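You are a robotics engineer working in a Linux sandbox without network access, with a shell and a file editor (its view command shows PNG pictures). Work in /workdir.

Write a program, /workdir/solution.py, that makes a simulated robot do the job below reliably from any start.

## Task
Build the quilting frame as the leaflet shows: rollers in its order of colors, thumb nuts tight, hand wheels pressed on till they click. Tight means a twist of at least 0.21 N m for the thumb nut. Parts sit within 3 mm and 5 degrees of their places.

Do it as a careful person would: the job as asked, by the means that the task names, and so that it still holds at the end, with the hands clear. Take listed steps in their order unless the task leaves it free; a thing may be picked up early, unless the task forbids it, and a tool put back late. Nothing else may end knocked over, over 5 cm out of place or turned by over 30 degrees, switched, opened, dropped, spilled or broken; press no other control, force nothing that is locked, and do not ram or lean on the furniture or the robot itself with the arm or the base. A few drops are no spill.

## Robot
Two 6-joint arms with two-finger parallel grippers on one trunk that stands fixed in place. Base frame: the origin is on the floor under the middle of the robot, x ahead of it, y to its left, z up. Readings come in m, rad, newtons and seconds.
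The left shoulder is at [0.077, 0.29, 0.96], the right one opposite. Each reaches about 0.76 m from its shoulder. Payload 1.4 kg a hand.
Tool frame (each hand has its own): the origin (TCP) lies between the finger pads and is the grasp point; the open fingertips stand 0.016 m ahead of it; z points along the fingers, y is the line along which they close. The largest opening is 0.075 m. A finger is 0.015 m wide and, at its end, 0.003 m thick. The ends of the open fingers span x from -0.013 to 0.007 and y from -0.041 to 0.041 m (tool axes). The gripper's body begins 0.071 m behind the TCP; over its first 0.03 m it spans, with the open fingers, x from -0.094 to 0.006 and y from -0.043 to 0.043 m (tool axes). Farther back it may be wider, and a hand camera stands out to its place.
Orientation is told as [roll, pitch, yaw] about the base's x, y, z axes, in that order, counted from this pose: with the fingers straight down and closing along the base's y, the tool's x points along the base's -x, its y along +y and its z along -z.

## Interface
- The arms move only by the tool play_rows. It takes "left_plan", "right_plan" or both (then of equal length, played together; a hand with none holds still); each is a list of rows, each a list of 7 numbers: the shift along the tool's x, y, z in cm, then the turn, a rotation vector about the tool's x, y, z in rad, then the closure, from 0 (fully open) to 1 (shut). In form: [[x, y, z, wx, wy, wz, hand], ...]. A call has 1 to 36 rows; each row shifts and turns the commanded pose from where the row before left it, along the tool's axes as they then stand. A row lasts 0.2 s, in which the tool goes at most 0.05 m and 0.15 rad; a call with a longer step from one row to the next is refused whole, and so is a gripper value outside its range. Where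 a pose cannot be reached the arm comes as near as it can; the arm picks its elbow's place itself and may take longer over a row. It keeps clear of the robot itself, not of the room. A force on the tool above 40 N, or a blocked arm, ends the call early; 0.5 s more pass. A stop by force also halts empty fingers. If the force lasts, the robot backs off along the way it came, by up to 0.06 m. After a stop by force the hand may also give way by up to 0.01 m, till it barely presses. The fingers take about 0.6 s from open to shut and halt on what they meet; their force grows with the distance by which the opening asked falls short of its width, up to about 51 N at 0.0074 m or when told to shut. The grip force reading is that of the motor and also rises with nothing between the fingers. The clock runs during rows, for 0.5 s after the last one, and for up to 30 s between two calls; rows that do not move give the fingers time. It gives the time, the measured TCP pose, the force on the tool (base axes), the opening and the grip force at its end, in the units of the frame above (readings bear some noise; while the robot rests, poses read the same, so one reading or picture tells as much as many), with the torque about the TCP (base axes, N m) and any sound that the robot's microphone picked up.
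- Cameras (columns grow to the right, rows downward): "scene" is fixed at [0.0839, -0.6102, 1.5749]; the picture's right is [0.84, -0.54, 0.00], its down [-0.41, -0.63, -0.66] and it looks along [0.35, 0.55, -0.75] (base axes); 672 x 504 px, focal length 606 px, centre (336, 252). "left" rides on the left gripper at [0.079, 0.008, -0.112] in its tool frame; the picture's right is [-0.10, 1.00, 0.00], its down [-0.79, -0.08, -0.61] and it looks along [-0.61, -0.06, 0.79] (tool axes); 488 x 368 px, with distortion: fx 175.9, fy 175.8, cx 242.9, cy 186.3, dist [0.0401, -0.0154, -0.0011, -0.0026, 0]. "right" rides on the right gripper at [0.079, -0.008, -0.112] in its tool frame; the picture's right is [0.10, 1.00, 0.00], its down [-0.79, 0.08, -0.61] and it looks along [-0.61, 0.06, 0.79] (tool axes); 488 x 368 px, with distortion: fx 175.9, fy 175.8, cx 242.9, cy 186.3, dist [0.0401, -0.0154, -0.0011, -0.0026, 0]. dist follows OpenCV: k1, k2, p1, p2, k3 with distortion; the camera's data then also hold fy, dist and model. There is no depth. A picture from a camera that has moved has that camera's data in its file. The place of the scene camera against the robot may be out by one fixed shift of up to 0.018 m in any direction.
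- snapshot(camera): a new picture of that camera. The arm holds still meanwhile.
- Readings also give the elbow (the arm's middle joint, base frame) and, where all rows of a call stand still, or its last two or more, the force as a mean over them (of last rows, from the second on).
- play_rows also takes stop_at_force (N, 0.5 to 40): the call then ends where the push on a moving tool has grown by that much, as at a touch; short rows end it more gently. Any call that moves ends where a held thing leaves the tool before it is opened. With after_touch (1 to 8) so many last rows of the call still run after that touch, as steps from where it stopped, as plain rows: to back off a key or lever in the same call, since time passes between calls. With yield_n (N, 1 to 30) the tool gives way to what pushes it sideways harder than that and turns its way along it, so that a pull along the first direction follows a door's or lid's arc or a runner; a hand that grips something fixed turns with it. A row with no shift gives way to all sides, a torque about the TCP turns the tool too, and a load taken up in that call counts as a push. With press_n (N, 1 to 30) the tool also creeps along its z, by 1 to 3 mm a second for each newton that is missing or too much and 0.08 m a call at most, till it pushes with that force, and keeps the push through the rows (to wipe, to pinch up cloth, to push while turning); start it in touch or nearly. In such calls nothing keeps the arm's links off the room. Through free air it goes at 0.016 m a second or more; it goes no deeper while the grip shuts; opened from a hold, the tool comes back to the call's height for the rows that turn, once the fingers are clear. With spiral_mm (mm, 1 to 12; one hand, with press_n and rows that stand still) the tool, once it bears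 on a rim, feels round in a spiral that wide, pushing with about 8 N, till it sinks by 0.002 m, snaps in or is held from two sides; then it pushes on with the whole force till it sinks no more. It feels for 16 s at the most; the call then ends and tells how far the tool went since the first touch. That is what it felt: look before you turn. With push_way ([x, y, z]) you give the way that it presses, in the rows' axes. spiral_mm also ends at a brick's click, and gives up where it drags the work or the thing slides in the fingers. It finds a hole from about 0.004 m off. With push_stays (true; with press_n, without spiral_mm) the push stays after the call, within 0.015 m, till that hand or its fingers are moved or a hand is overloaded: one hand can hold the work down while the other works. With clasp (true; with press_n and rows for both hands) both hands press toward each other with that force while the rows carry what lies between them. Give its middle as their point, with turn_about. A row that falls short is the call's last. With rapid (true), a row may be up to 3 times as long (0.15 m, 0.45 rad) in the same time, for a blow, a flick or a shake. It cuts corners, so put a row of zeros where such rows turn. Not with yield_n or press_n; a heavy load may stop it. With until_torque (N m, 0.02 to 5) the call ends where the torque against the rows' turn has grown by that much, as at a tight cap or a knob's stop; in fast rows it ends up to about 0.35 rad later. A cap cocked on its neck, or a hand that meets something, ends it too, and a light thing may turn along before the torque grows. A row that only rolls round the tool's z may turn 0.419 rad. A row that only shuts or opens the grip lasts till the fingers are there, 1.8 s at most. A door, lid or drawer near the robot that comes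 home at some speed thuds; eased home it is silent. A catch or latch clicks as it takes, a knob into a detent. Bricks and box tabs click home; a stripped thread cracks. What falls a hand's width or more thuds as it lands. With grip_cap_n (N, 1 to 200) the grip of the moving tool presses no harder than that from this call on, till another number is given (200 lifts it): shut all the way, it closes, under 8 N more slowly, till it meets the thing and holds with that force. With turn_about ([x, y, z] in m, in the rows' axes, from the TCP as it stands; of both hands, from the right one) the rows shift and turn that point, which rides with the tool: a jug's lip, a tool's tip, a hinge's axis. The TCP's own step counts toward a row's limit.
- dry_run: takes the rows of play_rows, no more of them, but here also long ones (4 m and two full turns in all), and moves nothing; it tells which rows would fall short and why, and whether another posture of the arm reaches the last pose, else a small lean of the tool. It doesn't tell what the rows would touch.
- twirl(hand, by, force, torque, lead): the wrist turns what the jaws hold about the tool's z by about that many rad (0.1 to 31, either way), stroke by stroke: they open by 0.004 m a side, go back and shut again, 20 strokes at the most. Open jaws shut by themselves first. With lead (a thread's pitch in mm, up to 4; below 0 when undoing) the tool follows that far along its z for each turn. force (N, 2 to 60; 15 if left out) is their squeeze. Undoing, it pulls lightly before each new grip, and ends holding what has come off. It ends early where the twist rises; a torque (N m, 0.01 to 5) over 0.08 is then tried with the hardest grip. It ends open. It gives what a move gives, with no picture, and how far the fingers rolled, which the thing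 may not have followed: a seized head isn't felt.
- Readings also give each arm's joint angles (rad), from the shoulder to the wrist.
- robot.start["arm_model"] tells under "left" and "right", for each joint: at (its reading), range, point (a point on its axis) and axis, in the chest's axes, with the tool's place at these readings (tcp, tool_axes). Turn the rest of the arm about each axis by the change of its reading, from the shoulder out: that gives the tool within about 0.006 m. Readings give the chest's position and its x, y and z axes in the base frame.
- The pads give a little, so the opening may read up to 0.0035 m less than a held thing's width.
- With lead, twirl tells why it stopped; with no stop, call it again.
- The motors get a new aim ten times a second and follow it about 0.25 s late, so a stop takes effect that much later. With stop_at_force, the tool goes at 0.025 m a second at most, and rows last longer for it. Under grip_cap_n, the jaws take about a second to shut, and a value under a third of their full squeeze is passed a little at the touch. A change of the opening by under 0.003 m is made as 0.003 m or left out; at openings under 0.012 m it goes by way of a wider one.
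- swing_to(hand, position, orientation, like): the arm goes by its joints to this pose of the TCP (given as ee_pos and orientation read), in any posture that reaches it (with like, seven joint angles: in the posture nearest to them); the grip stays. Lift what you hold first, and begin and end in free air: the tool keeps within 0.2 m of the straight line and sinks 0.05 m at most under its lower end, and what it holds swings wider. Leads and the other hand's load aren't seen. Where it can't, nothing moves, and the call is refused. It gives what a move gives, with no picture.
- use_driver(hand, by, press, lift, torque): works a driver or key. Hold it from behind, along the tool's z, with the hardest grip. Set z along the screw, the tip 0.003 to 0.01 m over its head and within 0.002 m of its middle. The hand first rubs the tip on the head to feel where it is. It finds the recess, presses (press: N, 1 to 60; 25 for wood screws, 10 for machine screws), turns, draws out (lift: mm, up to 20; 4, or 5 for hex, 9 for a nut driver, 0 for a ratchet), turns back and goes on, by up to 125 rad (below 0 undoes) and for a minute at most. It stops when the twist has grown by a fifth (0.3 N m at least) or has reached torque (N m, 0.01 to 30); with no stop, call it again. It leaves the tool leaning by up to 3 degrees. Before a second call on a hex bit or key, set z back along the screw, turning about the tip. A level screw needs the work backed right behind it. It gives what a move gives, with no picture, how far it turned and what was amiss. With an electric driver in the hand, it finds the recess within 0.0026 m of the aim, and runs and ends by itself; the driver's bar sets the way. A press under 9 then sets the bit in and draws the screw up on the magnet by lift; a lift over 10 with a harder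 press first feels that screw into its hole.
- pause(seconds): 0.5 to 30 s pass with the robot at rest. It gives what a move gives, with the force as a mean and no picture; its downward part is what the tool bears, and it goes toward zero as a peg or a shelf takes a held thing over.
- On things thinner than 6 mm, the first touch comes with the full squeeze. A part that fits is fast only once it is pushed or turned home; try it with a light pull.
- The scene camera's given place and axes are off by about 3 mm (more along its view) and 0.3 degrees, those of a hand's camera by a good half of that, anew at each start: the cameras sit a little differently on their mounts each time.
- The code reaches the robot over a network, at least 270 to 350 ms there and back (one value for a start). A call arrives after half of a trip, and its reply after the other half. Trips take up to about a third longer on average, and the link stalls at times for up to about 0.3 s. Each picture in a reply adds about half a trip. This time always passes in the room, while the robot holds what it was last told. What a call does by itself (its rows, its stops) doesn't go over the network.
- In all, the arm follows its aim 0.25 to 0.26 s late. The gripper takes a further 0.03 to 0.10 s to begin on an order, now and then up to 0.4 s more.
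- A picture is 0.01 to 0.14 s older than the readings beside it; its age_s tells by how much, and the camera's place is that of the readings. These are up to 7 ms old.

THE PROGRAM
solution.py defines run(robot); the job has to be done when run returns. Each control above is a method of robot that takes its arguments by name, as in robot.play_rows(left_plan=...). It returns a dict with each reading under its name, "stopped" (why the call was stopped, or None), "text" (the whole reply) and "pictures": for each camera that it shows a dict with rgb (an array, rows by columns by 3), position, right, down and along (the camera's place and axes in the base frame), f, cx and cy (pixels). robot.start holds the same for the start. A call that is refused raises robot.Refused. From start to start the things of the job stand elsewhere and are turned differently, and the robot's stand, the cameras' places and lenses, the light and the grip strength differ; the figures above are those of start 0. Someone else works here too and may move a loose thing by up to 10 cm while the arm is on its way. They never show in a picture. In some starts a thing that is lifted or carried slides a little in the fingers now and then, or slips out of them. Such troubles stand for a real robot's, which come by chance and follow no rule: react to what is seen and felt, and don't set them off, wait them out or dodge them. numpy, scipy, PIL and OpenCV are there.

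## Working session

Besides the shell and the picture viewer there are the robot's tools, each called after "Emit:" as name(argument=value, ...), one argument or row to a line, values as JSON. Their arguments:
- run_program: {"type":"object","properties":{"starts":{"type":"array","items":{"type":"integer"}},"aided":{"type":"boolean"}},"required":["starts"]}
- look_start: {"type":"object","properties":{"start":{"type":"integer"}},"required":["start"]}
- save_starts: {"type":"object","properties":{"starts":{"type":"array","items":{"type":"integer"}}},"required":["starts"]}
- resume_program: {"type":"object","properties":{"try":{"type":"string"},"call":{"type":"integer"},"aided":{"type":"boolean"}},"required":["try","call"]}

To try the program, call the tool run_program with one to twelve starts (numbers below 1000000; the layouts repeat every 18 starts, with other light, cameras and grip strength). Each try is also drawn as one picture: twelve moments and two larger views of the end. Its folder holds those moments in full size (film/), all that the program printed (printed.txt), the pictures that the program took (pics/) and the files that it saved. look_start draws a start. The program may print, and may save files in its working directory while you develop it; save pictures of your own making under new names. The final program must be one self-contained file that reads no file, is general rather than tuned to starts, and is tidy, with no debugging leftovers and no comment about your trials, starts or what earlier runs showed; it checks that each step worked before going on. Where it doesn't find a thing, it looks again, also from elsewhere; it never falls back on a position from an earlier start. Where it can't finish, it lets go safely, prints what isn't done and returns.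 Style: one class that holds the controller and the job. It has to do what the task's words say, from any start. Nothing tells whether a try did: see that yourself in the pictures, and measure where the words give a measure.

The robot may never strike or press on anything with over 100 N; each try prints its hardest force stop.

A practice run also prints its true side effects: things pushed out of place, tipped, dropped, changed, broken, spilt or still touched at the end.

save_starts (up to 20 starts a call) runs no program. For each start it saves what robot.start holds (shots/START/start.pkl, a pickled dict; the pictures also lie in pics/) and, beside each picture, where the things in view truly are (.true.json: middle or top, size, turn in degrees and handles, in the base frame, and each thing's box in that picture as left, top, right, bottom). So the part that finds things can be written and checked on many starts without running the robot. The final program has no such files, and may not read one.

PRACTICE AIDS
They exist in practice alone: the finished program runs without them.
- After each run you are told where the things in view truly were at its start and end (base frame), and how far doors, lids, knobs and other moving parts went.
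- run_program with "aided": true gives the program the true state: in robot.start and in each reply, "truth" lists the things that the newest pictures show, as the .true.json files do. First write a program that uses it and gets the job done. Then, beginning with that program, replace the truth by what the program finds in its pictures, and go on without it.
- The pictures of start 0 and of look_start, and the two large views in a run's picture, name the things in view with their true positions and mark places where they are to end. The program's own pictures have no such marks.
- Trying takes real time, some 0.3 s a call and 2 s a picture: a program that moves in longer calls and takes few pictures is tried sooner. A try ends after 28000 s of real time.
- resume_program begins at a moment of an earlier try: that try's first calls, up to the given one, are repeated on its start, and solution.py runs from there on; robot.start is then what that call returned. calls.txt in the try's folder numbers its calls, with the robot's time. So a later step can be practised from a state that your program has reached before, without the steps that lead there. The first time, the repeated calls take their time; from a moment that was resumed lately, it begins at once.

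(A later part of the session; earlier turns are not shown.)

View /workdir/v/m0.png

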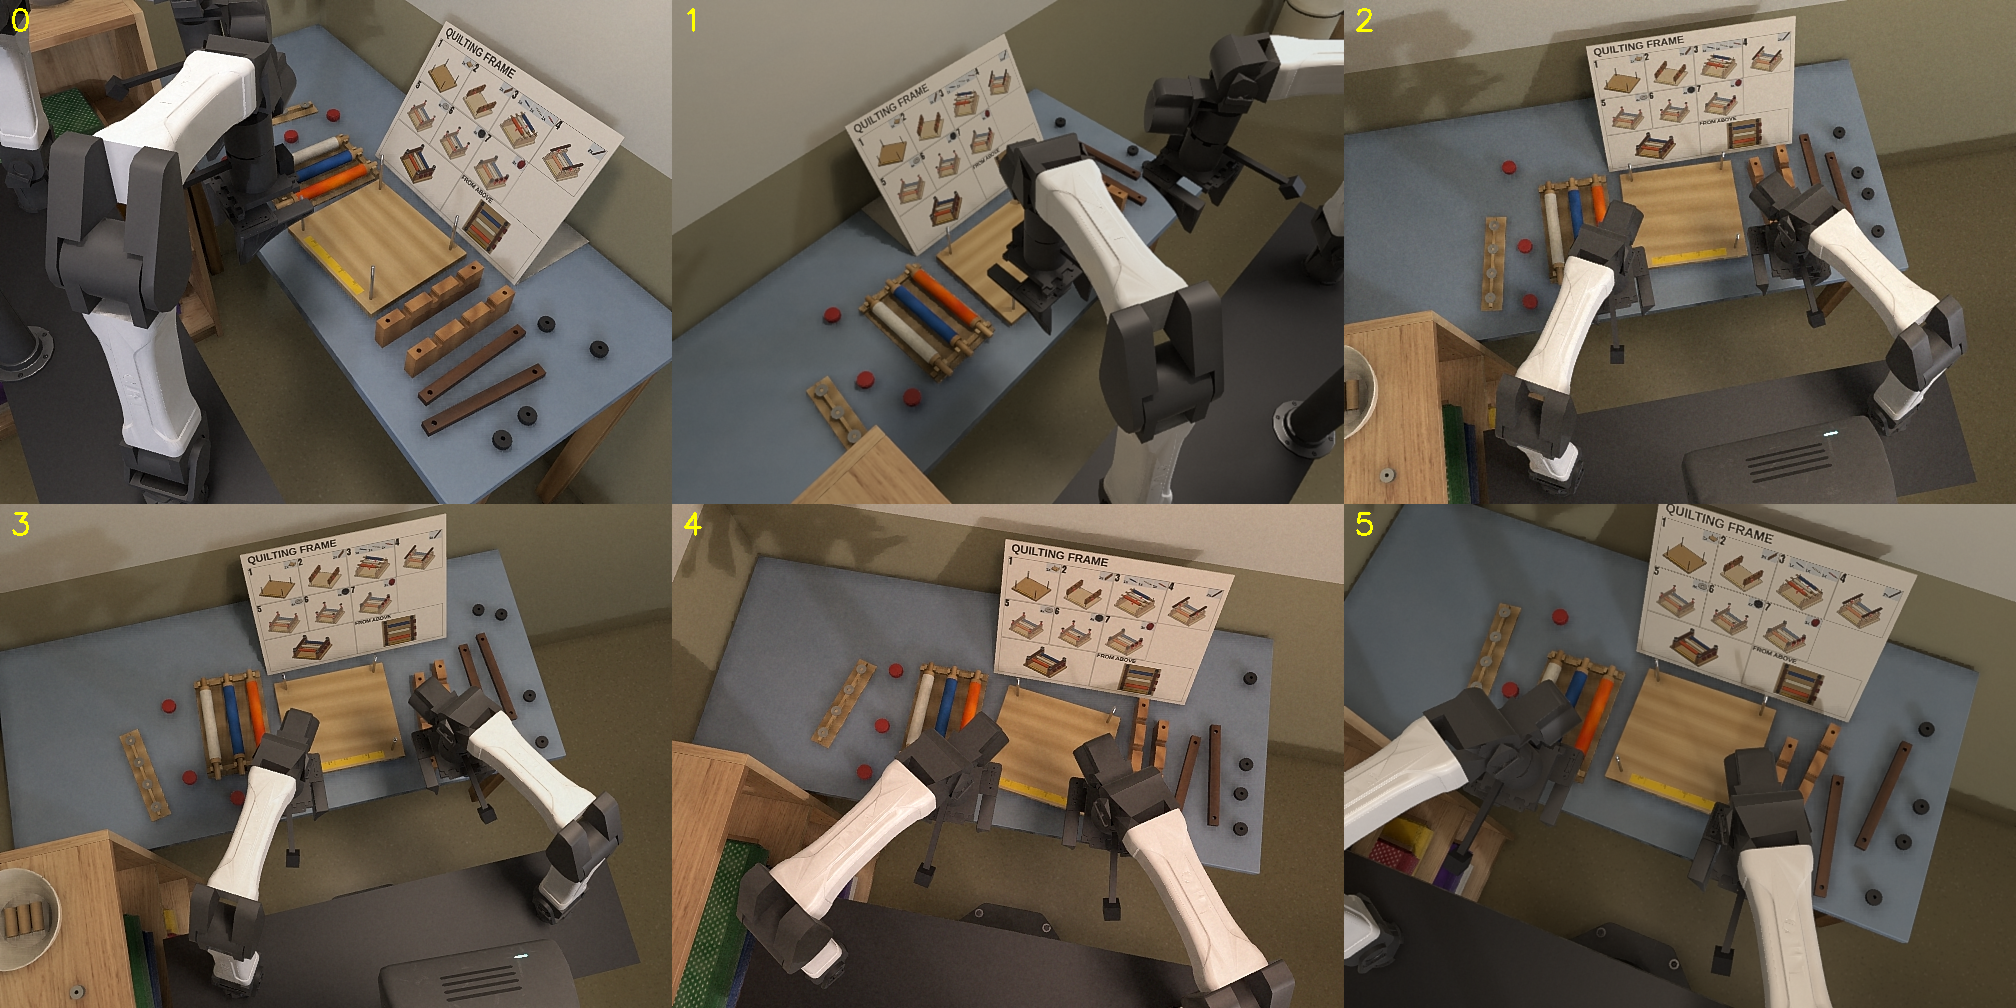

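View /workdir/v/m1.png

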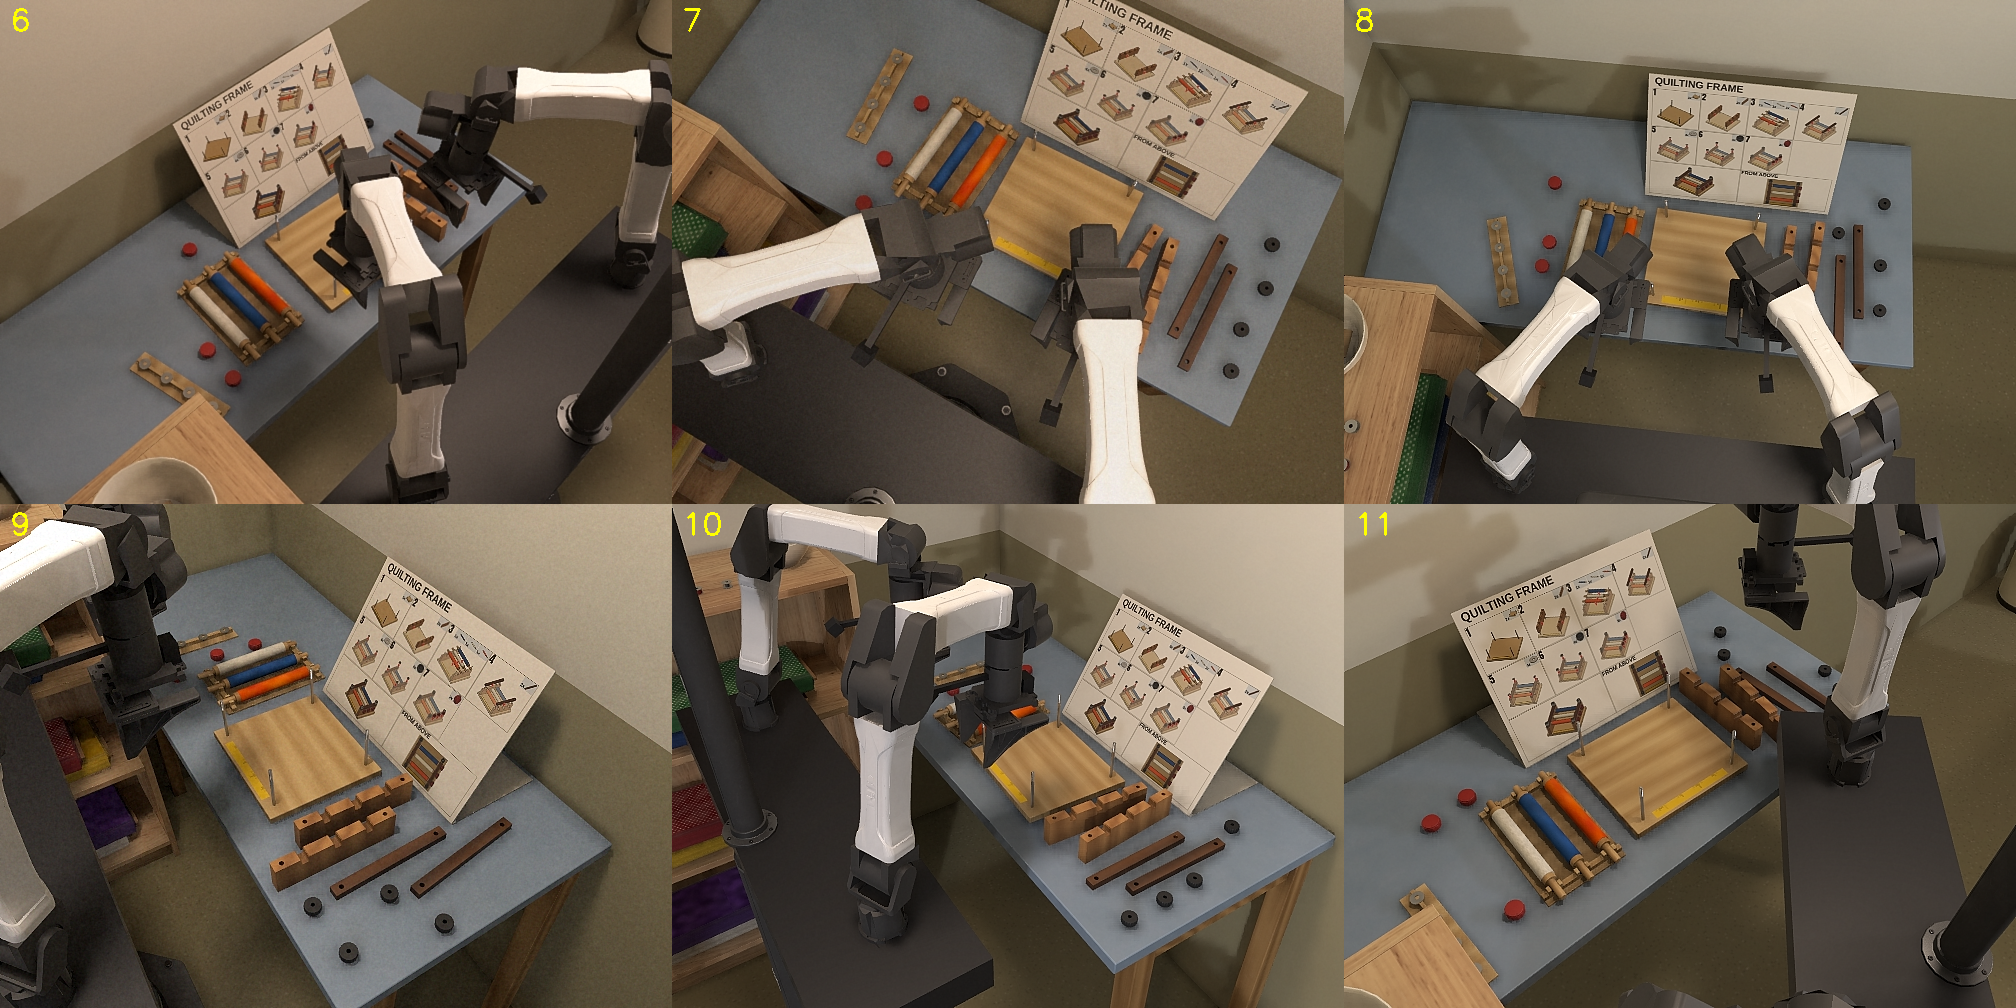

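View /workdir/v/m2.png

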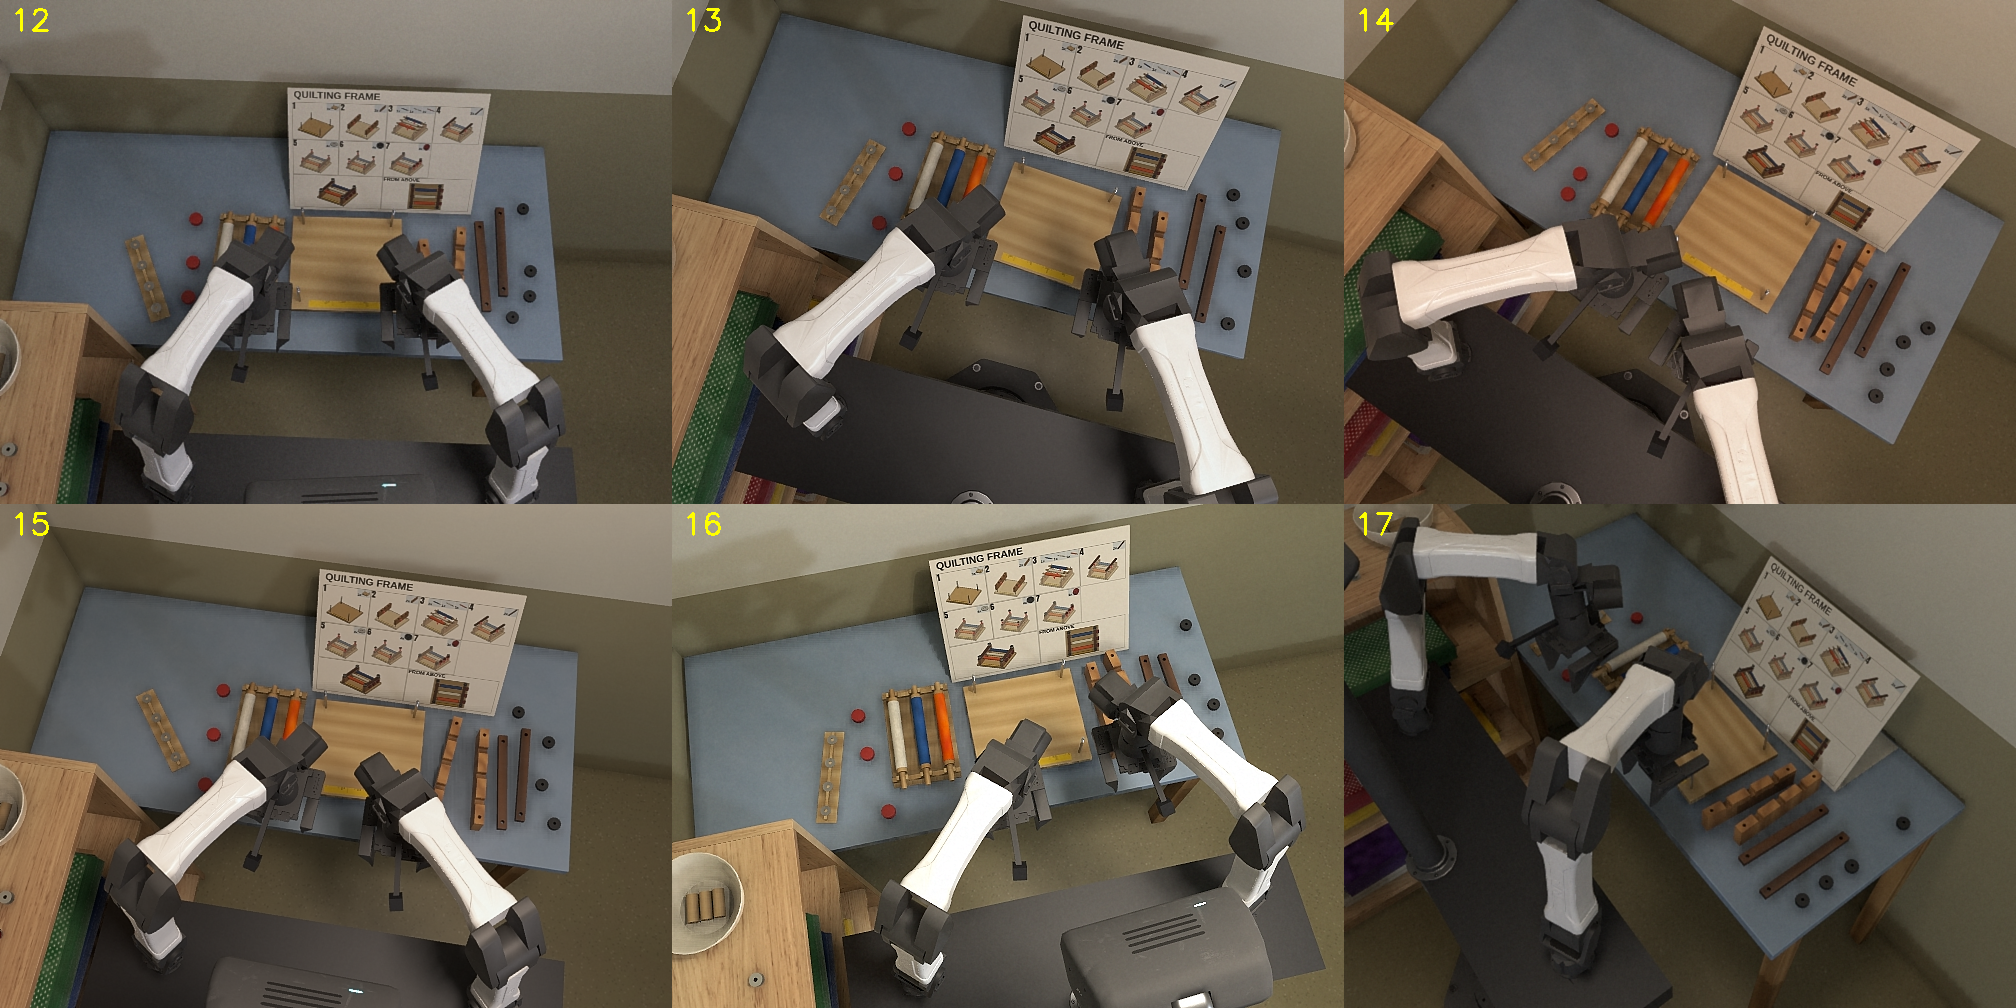

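Emit:
look_start(
  start=11,
)

```text
t: 0.0
left_ee_pos: [0.3018, 0.2424, 1.036]
left_orientation: [-0.14, -0.49, 0.024]
left_ft_force: [-0.2, 0.4, -0.3]
left_wrist_torque: [-0.03, -0.02, -0.01]
left_opening: 0.075
left_gripper_force: 0.0
left_joint angles: [0.175, -0.368, 0.0, 1.936, 1.066, 1.525, 0.175]
left_elbow: [-0.0139, 0.3131, 1.2061]
right_ee_pos: [0.1582, -0.5397, 0.9994]
right_orientation: [-0.004, 0.005, -0.012]
right_ft_force: [-1.2, 0.6, 0.0]
right_wrist_torque: [-0.01, -0.04, -0.02]
right_opening: 0.075
right_gripper_force: 0.1
right_joint angles: [-1.033, 0.028, 0.0, 1.723, 1.393, 1.576, -1.023]
right_elbow: [0.0739, -0.3227, 1.2241]
chest position: [-0.0001, -0.0, 0.9599]
chest axes: [[1.0, 0.0004, 0.0], [-0.0004, 1.0, 0.0], [0.0, 0.0, 1.0]]
pictures: runs/002_start11/pics/000_scene.png, runs/002_start11/pics/000_right.png, runs/002_start11/pics/000_left.png
```

```bash
cd /workdir; python3 -c "
import cv2
im=cv2.imread('shots/11/pics/000_scene.png')
cv2.imwrite('v/a.png',cv2.resize(im[240:480,40:320],None,fx=4.5,fy=4.5,interpolation=cv2.INTER_CUBIC))
im=cv2.imread('shots/7/pics/000_scene.png')
cv2.imwrite('v/b.png',cv2.resize(im[30:230,160:400],None,fx=5,fy=5,interpolation=cv2.INTER_CUBIC))
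"
python3 -c "
import json,pickle
for s in range(18):
    d=json.load(open(f'shots/{s}/pics/000_scene.true.json'))
    st=pickle.load(open(f'shots/{s}/start.pkl','rb'))
    g={}
    for t in d['things']: g.setdefault(t['name'],[]).append((*t['centre'][:2],))
    print(s,{k:v for k,v in g.items() if k in('washer','hand wheel','thumb nut','cap rail')}, st['left_ee_pos'],st['right_ee_pos'])
"
```

```text
0 {'cap rail': [(0.533, -0.309), (0.507, -0.365)], 'washer': [(0.492, 0.433), (0.546, 0.427), (0.6, 0.421), (0.653, 0.415)], 'hand wheel': [(0.418, 0.333), (0.572, 0.337), (0.691, 0.352)], 'thumb nut': [(0.481, -0.429)]} [0.3066, 0.1331, 1.0] [0.2585, -0.0884, 1.0003]
1 {'cap rail': [(0.538, -0.312), (0.593, -0.366)], 'washer': [(0.431, 0.463), (0.484, 0.457), (0.538, 0.451), (0.592, 0.445)], 'hand wheel': [(0.467, 0.345), (0.552, 0.38), (0.705, 0.339)], 'thumb nut': [(0.428, -0.396)]} [0.2944, 0.1581, 1.0217] [0.2466, -0.1199, 1.0304]
2 {'cap rail': [(0.597, -0.315), (0.543, -0.366)], 'washer': [(0.442, 0.421), (0.496, 0.413), (0.549, 0.406), (0.603, 0.398)], 'hand wheel': [(0.422, 0.341), (0.546, 0.338), (0.737, 0.354)], 'thumb nut': [(0.448, -0.42)]} [0.2988, 0.1492, 1.0004] [0.3005, -0.1459, 1.0002]
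3 {'cap rail': [(0.554, -0.317), (0.571, -0.368)], 'washer': [(0.444, 0.427), (0.497, 0.437), (0.55, 0.448), (0.603, 0.459)], 'hand wheel': [(0.425, 0.254), (0.493, 0.347), (0.665, 0.365)], 'thumb nut': [(0.399, -0.421)]} [0.304, 0.1386, 1.0001] [0.2991, -0.1493, 1.0004]
4 {'cap rail': [(0.514, -0.3), (0.547, -0.361)], 'washer': [(0.485, 0.463), (0.537, 0.448), (0.589, 0.434), (0.641, 0.42)], 'hand wheel': [(0.418, 0.356), (0.524, 0.345), (0.654, 0.346)], 'thumb nut': [(0.441, -0.421)]} [0.3101, 0.1247, 1.0003] [0.3128, -0.1175, 1.0006]
5 {'cap rail': [(0.485, -0.292), (0.589, -0.362)], 'washer': [(0.513, 0.403), (0.567, 0.409), (0.621, 0.416), (0.674, 0.422)], 'hand wheel': [(0.451, 0.374), (0.532, 0.343), (0.706, 0.32)], 'thumb nut': [(0.409, -0.393)]} [0.3015, 0.1477, 0.9998] [0.2948, -0.158, 1.0002]
6 {'cap rail': [(0.573, -0.314), (0.576, -0.355)], 'washer': [(0.446, 0.404), (0.498, 0.416), (0.551, 0.428), (0.604, 0.439)], 'hand wheel': [(0.465, 0.34), (0.545, 0.336), (0.759, 0.214)], 'thumb nut': [(0.42, -0.359)]} [0.3102, 0.1241, 1.0007] [0.3096, -0.1244, 1.0004]
7 {'cap rail': [(0.561, -0.311), (0.518, -0.351)], 'washer': [(0.525, 0.401), (0.579, 0.405), (0.633, 0.409), (0.687, 0.413)], 'hand wheel': [(0.398, 0.314), (0.494, 0.326), (0.628, 0.323)], 'thumb nut': [(0.448, -0.427)]} [0.264, 0.0732, 1.0] [0.3036, -0.1445, 1.0004]
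8 {'cap rail': [(0.484, -0.308), (0.56, -0.348)], 'washer': [(0.426, 0.413), (0.477, 0.431), (0.529, 0.448), (0.58, 0.465)], 'hand wheel': [(0.498, 0.348), (0.555, 0.341), (0.701, 0.353)], 'thumb nut': [(0.473, -0.394)]} [0.2999, 0.1495, 0.9999] [0.3137, -0.118, 1.0005]
9 {'cap rail': [(0.553, -0.307), (0.659, -0.36)], 'washer': [(0.436, 0.425), (0.49, 0.425), (0.544, 0.424), (0.598, 0.423)], 'hand wheel': [(0.441, 0.323), (0.545, 0.348), (0.635, 0.339)], 'thumb nut': [(0.413, -0.402)]} [0.3031, 0.1448, 1.0002] [0.2524, -0.1052, 1.0232]
10 {'cap rail': [(0.529, -0.321), (0.579, -0.37)], 'washer': [(0.526, 0.415), (0.58, 0.415), (0.634, 0.415), (0.688, 0.416)], 'hand wheel': [(0.431, 0.375), (0.519, 0.349), (0.722, 0.333)], 'thumb nut': [(0.429, -0.419)]} [0.2601, 0.0857, 1.0001] [0.2922, -0.1628, 1.0]
11 {'cap rail': [(0.157, -0.585), (0.088, -0.604)], 'washer': [(0.606, 0.021), (0.726, -0.088)], 'hand wheel': [(0.572, -0.079), (0.751, -0.231), (0.706, -0.29)], 'thumb nut': [(0.024, -0.612), (0.049, -0.667), (0.262, -0.706)]} [0.3018, 0.2424, 1.036] [0.1582, -0.5397, 0.9994]
12 {'cap rail': [(0.569, -0.305), (0.606, -0.349)], 'washer': [(0.439, 0.413), (0.488, 0.436), (0.537, 0.458), (0.586, 0.481)], 'hand wheel': [(0.467, 0.347), (0.55, 0.346), (0.657, 0.352)], 'thumb nut': [(0.448, -0.363)]} [0.2987, 0.1497, 1.0002] [0.311, -0.1247, 1.0004]
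13 {'cap rail': [(0.58, -0.316), (0.519, -0.367)], 'washer': [(0.446, 0.46), (0.499, 0.446), (0.551, 0.432), (0.603, 0.419)], 'hand wheel': [(0.447, 0.352), (0.564, 0.35), (0.674, 0.352)], 'thumb nut': [(0.422, -0.42)]} [0.3078, 0.1299, 1.0004] [0.3036, -0.1394, 1.0003]
14 {'cap rail': [(0.515, -0.29), (0.581, -0.333)], 'washer': [(0.48, 0.458), (0.532, 0.446), (0.585, 0.433), (0.637, 0.421)], 'hand wheel': [(0.446, 0.348), (0.498, 0.352), (0.62, 0.352)], 'thumb nut': [(0.421, -0.397)]} [0.2592, 0.0858, 1.0006] [0.2583, -0.0886, 1.0002]
15 {'cap rail': [(0.536, -0.314), (0.56, -0.358)], 'washer': [(0.479, 0.406), (0.522, 0.439), (0.565, 0.472), (0.608, 0.505)], 'hand wheel': [(0.428, 0.328), (0.546, 0.336), (0.657, 0.337)], 'thumb nut': [(0.456, -0.43)]} [0.3088, 0.1271, 1.0006] [0.2618, -0.0851, 0.9999]
16 {'cap rail': [(0.555, -0.309), (0.55, -0.359)], 'washer': [(0.445, 0.455), (0.497, 0.444), (0.55, 0.432), (0.603, 0.421)], 'hand wheel': [(0.416, 0.324), (0.556, 0.35), (0.65, 0.357)], 'thumb nut': [(0.44, -0.421)]} [0.2593, 0.0897, 1.0296] [0.301, -0.1447, 1.0003]
17 {'cap rail': [(0.539, -0.298), (0.527, -0.372)], 'washer': [(0.41, 0.436), (0.464, 0.435), (0.518, 0.434), (0.572, 0.433)], 'hand wheel': [(0.411, 0.314), (0.525, 0.337), (0.646, 0.374)], 'thumb nut': [(0.47, -0.425)]} [0.3131, 0.119, 1.0001] [0.2919, -0.1627, 1.0004]
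```

View /workdir/v/a.png

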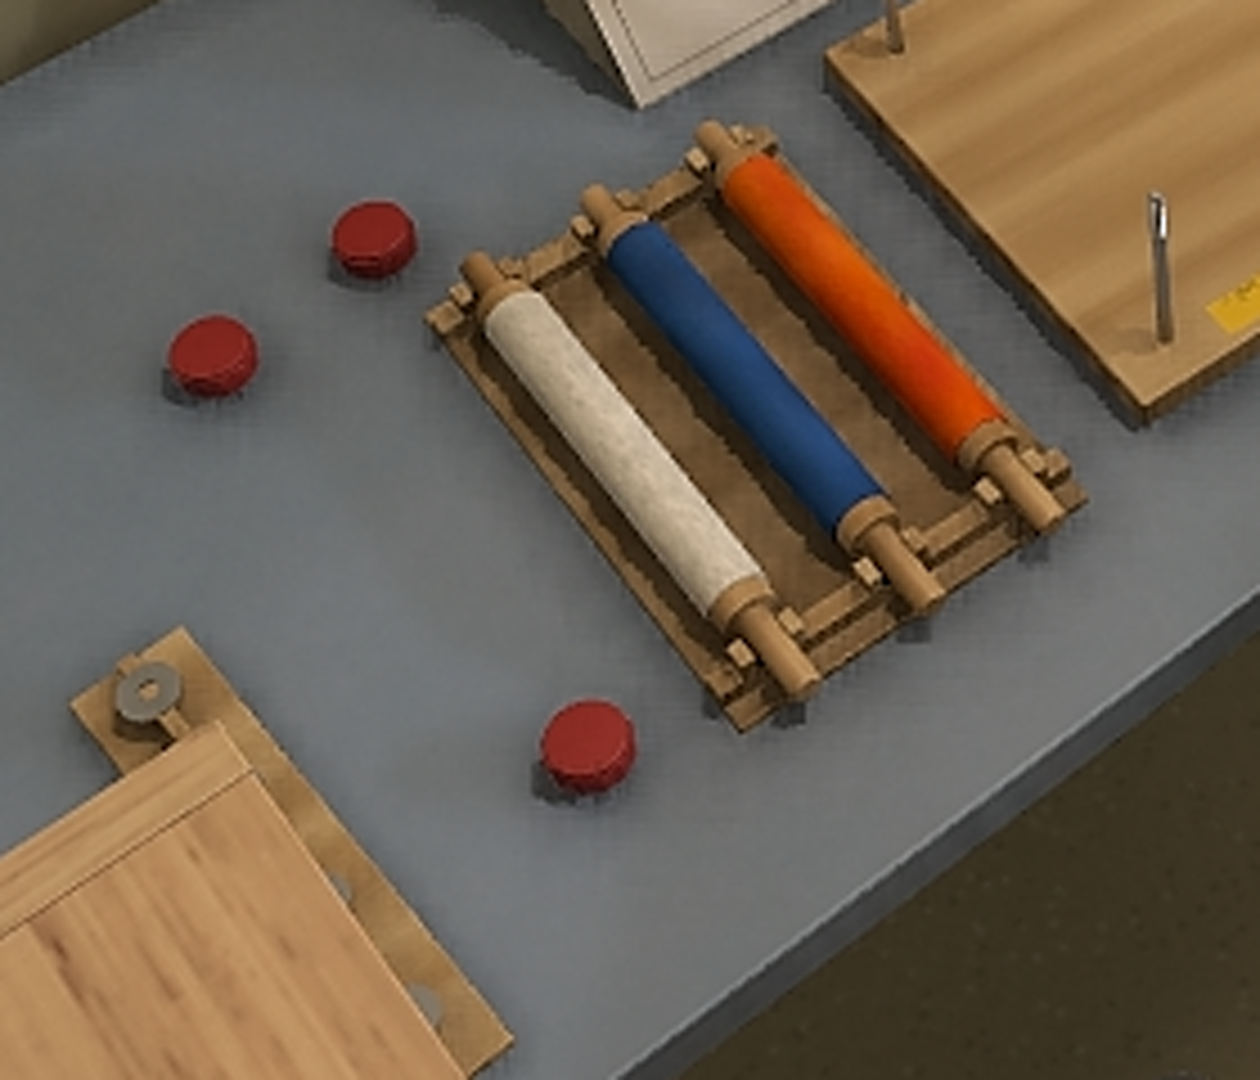

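View /workdir/v/b.png

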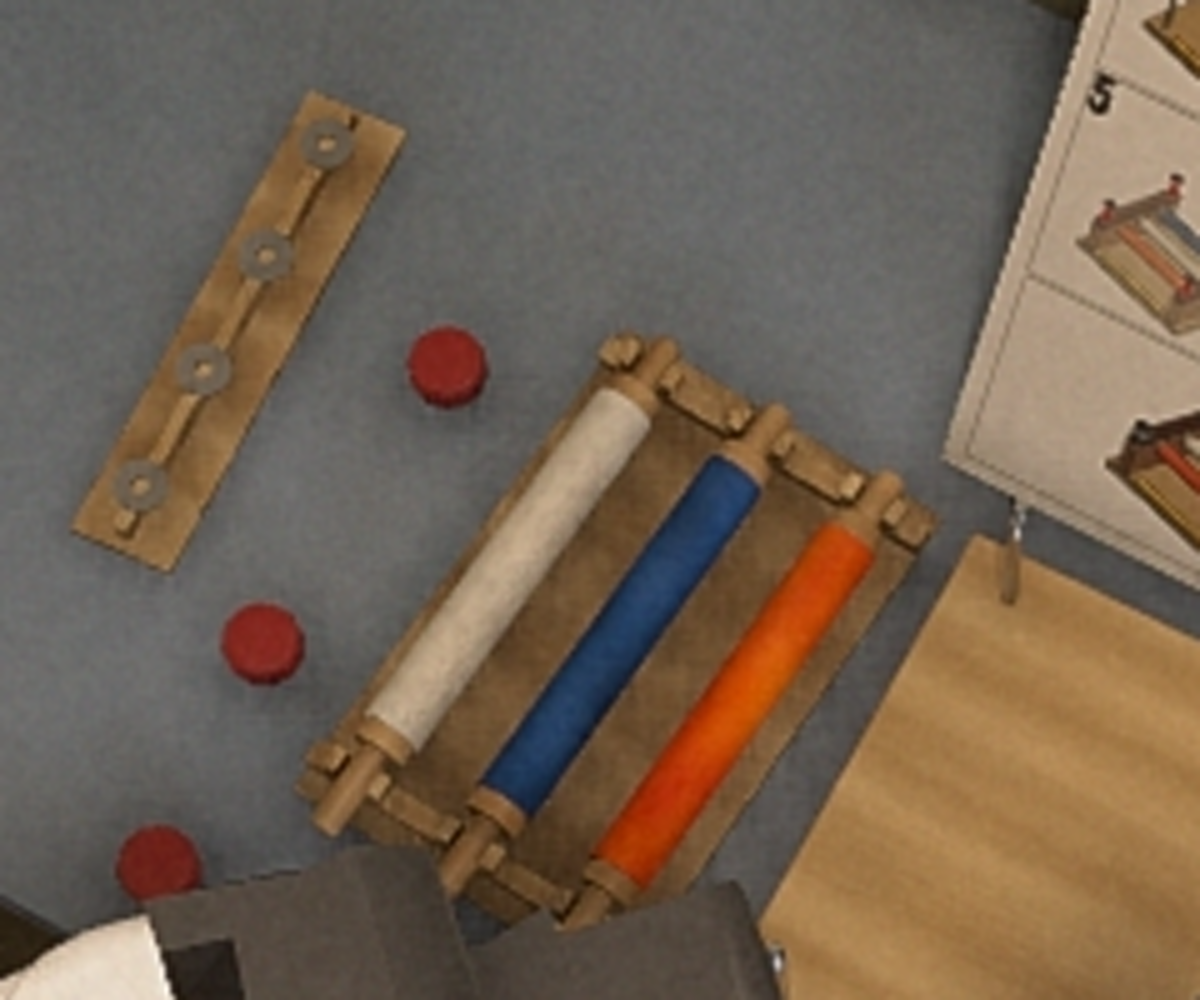

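View /workdir/runs/002_start11/pics/000_scene.png

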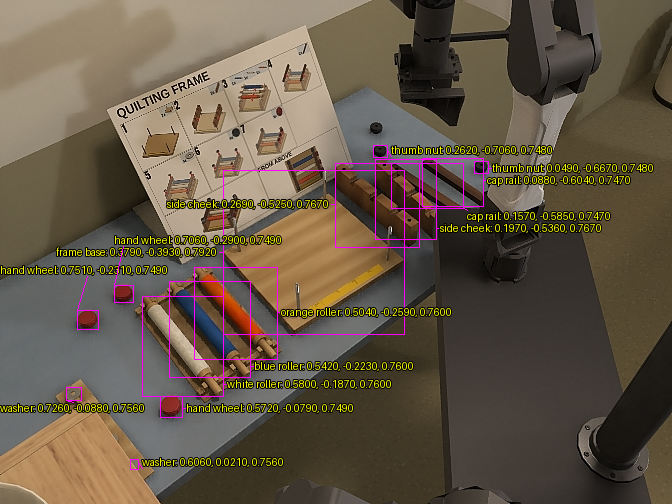

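```bash
cd /workdir; ls -R runs | head; python3 -c "
import cv2,numpy as np
ims=[]
for s,(x,y) in [(5,(300,0)),(13,(320,0))]:
    im=cv2.imread(f'shots/{s}/pics/000_scene.png')
    ims.append(cv2.resize(im[y:y+230,x:x+280],None,fx=3.6,fy=3.6,interpolation=cv2.INTER_CUBIC))
cv2.imwrite('v/a.png',np.hstack(ims))
"
```

```text
runs:
002_start11

runs/002_start11:
pics

runs/002_start11/pics:
000_left.json
000_left.png
000_right.json
```

View /workdir/v/a.png

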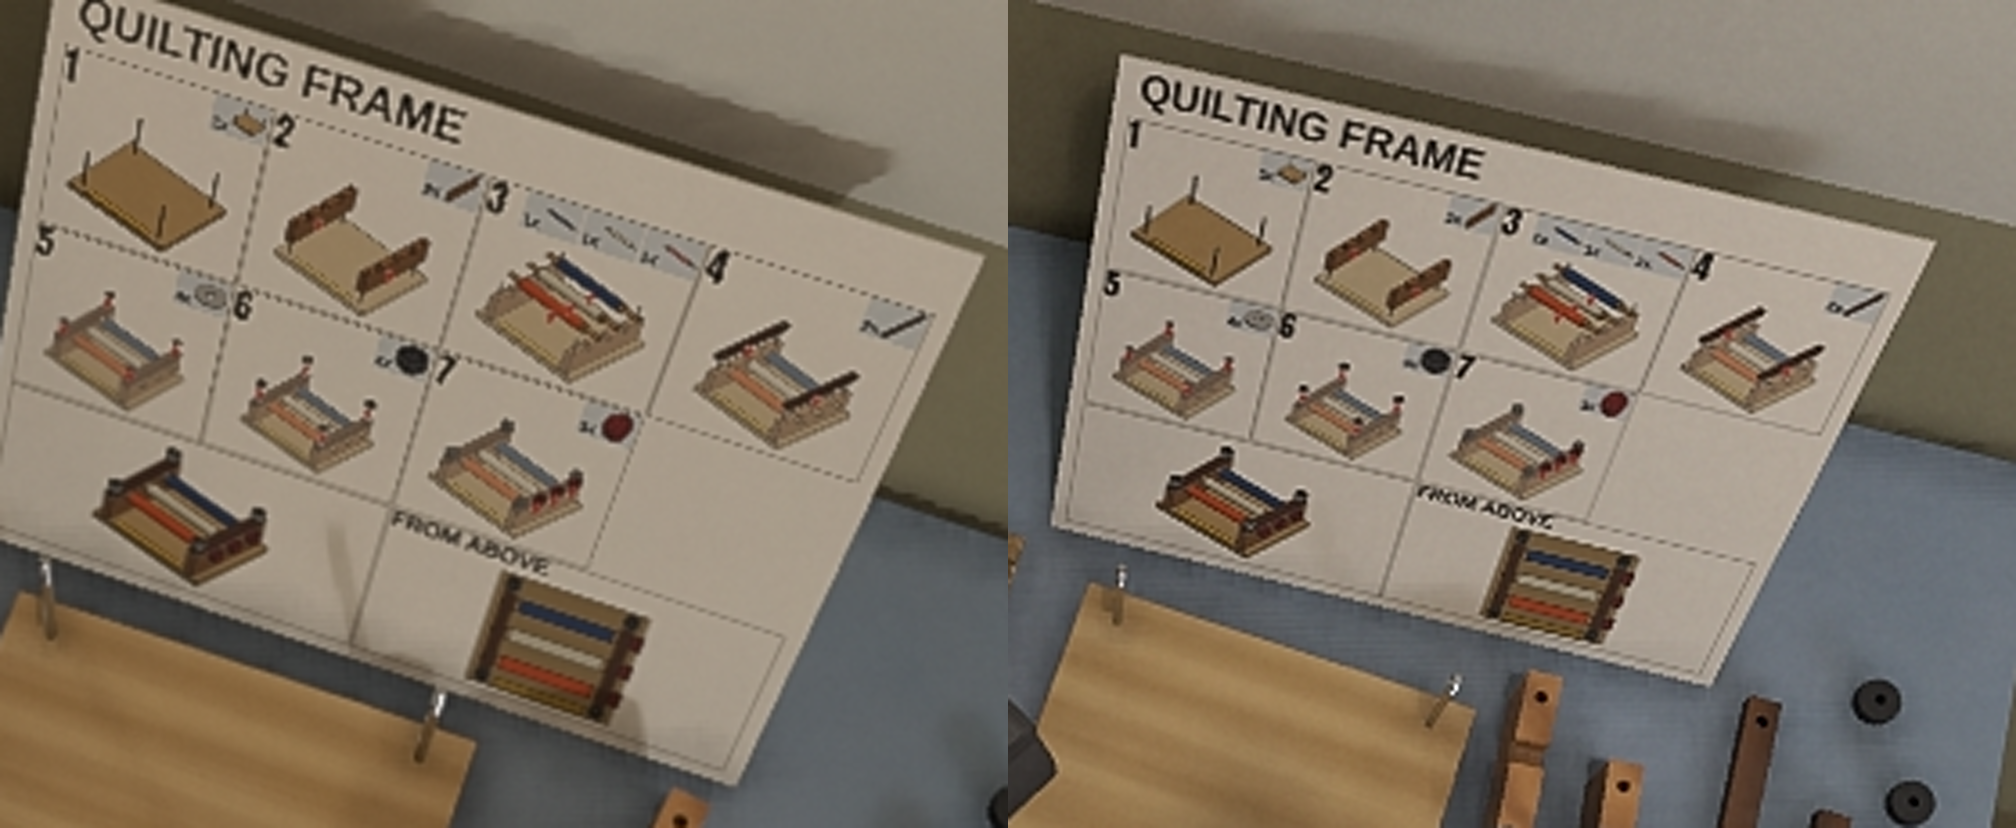

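```bash
cd /workdir; mkdir -p dev; cat > dev/kin0.py <<'E'
import pickle, numpy as np
from scipy.spatial.transform import Rotation as Ro
np.set_printoptions(precision=4,suppress=True,linewidth=160)
for s in [0,1,11,5]:
  st=pickle.load(open(f'shots/{s}/start.pkl','rb'))
  for h in ['left','right']:
    m=st['arm_model'][h]
    idx=[0,1,3,4,5,6]
    P=np.array(m['point'])[idx];A=np.array(m['axis'])[idx];q=np.array(m['at'])[idx]
    A/=np.linalg.norm(A,axis=1)[:,None]
    q0=np.array([0,0,np.pi/2,np.pi/2,np.pi/2,0])
    T=np.eye(4);PP=[];AA=[]
    for i in range(6):
        PP.append(T[:3,:3]@P[i]+T[:3,3]);AA.append(T[:3,:3]@A[i])
        R=Ro.from_rotvec(A[i]*(q0[i]-q[i])).as_matrix();M=np.eye(4);M[:3,:3]=R;M[:3,3]=P[i]-R@P[i];T=T@M
    print(s,h);print(np.hstack([PP,AA]));print(T[:3,:3]@m['tcp']+T[:3,3], (T[:3,:3]@np.array(m['tool_axes']).T).ravel())
    p=st['pictures'][h]
    r=st[h+'_orientation'];R=Ro.from_euler('xyz',r).as_matrix()@np.diag([-1,1,-1])
    print('cam',R.T@(p['position']-st[h+'_ee_pos']),R.T@p['right'],R.T@p['down'],R.T@p['along'],p['f'],p['fy'],p['cx'],p['cy'],p['dist'])
E
python3 dev/kin0.py | awk 'NR<=18 || /cam/'
```

```text
0 left
[[ 0.06    0.3    -0.0409  0.      0.     -1.    ]
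 [ 0.08    0.3     0.     -0.      1.      0.    ]
 [ 0.08    0.3     0.264  -0.      1.      0.    ]
 [ 0.325   0.3     0.324  -0.      1.      0.    ]
 [ 0.3645  0.3     0.25    1.     -0.      0.0001]
 [ 0.325   0.3     0.2147 -0.0001  0.      1.    ]]
[0.2811 0.3    0.0837] [-1.      0.      0.0001  0.      1.     -0.     -0.0001  0.     -1.    ]
cam [ 0.0783  0.0082 -0.1126] [-0.0954  0.9954 -0.0021] [-0.7867 -0.0767 -0.6126] [-0.61   -0.0568  0.7903] 175.9 175.8 242.9 186.3 [ 0.0401 -0.0154 -0.0011 -0.0026  0.    ]
0 right
[[ 0.06   -0.3    -0.0409  0.      0.      1.    ]
 [ 0.08   -0.3     0.     -0.0001  1.      0.    ]
 [ 0.08   -0.3     0.264  -0.0001  1.      0.    ]
 [ 0.325  -0.3     0.324  -0.0001  1.      0.    ]
 [ 0.3645 -0.3     0.25   -1.     -0.0001 -0.    ]
 [ 0.325  -0.3     0.2147  0.0001 -0.0001 -1.    ]]
[ 0.281  -0.3     0.0838] [-1.     -0.      0.0001 -0.0001  1.     -0.0001 -0.0001 -0.0001 -1.    ]
cam [ 0.0791 -0.0084 -0.1131] [ 0.0986  0.9952 -0.0009] [-0.7865  0.0773 -0.6127] [-0.6096  0.0612  0.7904] 175.9 175.8 242.9 186.3 [ 0.0401 -0.0154 -0.0011 -0.0026  0.    ]
cam [ 0.0785  0.0072 -0.1122] [-0.0976  0.9952 -0.0013] [-0.7867 -0.078  -0.6123] [-0.6094 -0.0587  0.7907] 175.9 175.8 242.9 186.3 [ 0.0401 -0.0154 -0.0011 -0.0026  0.    ]
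cam [ 0.0796 -0.0077 -0.1128] [0.0971 0.9953 0.0013] [-0.7866  0.0776 -0.6126] [-0.6098  0.0585  0.7904] 175.9 175.8 242.9 186.3 [ 0.0401 -0.0154 -0.0011 -0.0026  0.    ]
cam [ 0.0793  0.0081 -0.113 ] [-0.0971  0.9952 -0.0007] [-0.7883 -0.0773 -0.6104] [-0.6075 -0.0587  0.7921] 175.9 175.8 242.9 186.3 [ 0.0401 -0.0154 -0.0011 -0.0026  0.    ]
cam [ 0.0782 -0.008  -0.1128] [ 0.0971  0.9953 -0.0016] [-0.7884  0.076  -0.6106] [-0.6076  0.0606  0.7919] 175.9 175.8 242.9 186.3 [ 0.0401 -0.0154 -0.0011 -0.0026  0.    ]
cam [ 0.079   0.0073 -0.1126] [-0.0974  0.9952 -0.    ] [-0.7874 -0.0769 -0.6117] [-0.6088 -0.0596  0.7911] 175.9 175.8 242.9 186.3 [ 0.0401 -0.0154 -0.0011 -0.0026  0.    ]
cam [ 0.0791 -0.0067 -0.1128] [0.0981 0.9952 0.001 ] [-0.7873  0.0781 -0.6116] [-0.6087  0.0593  0.7912] 175.9 175.8 242.9 186.3 [ 0.0401 -0.0154 -0.0011 -0.0026  0.    ]
```

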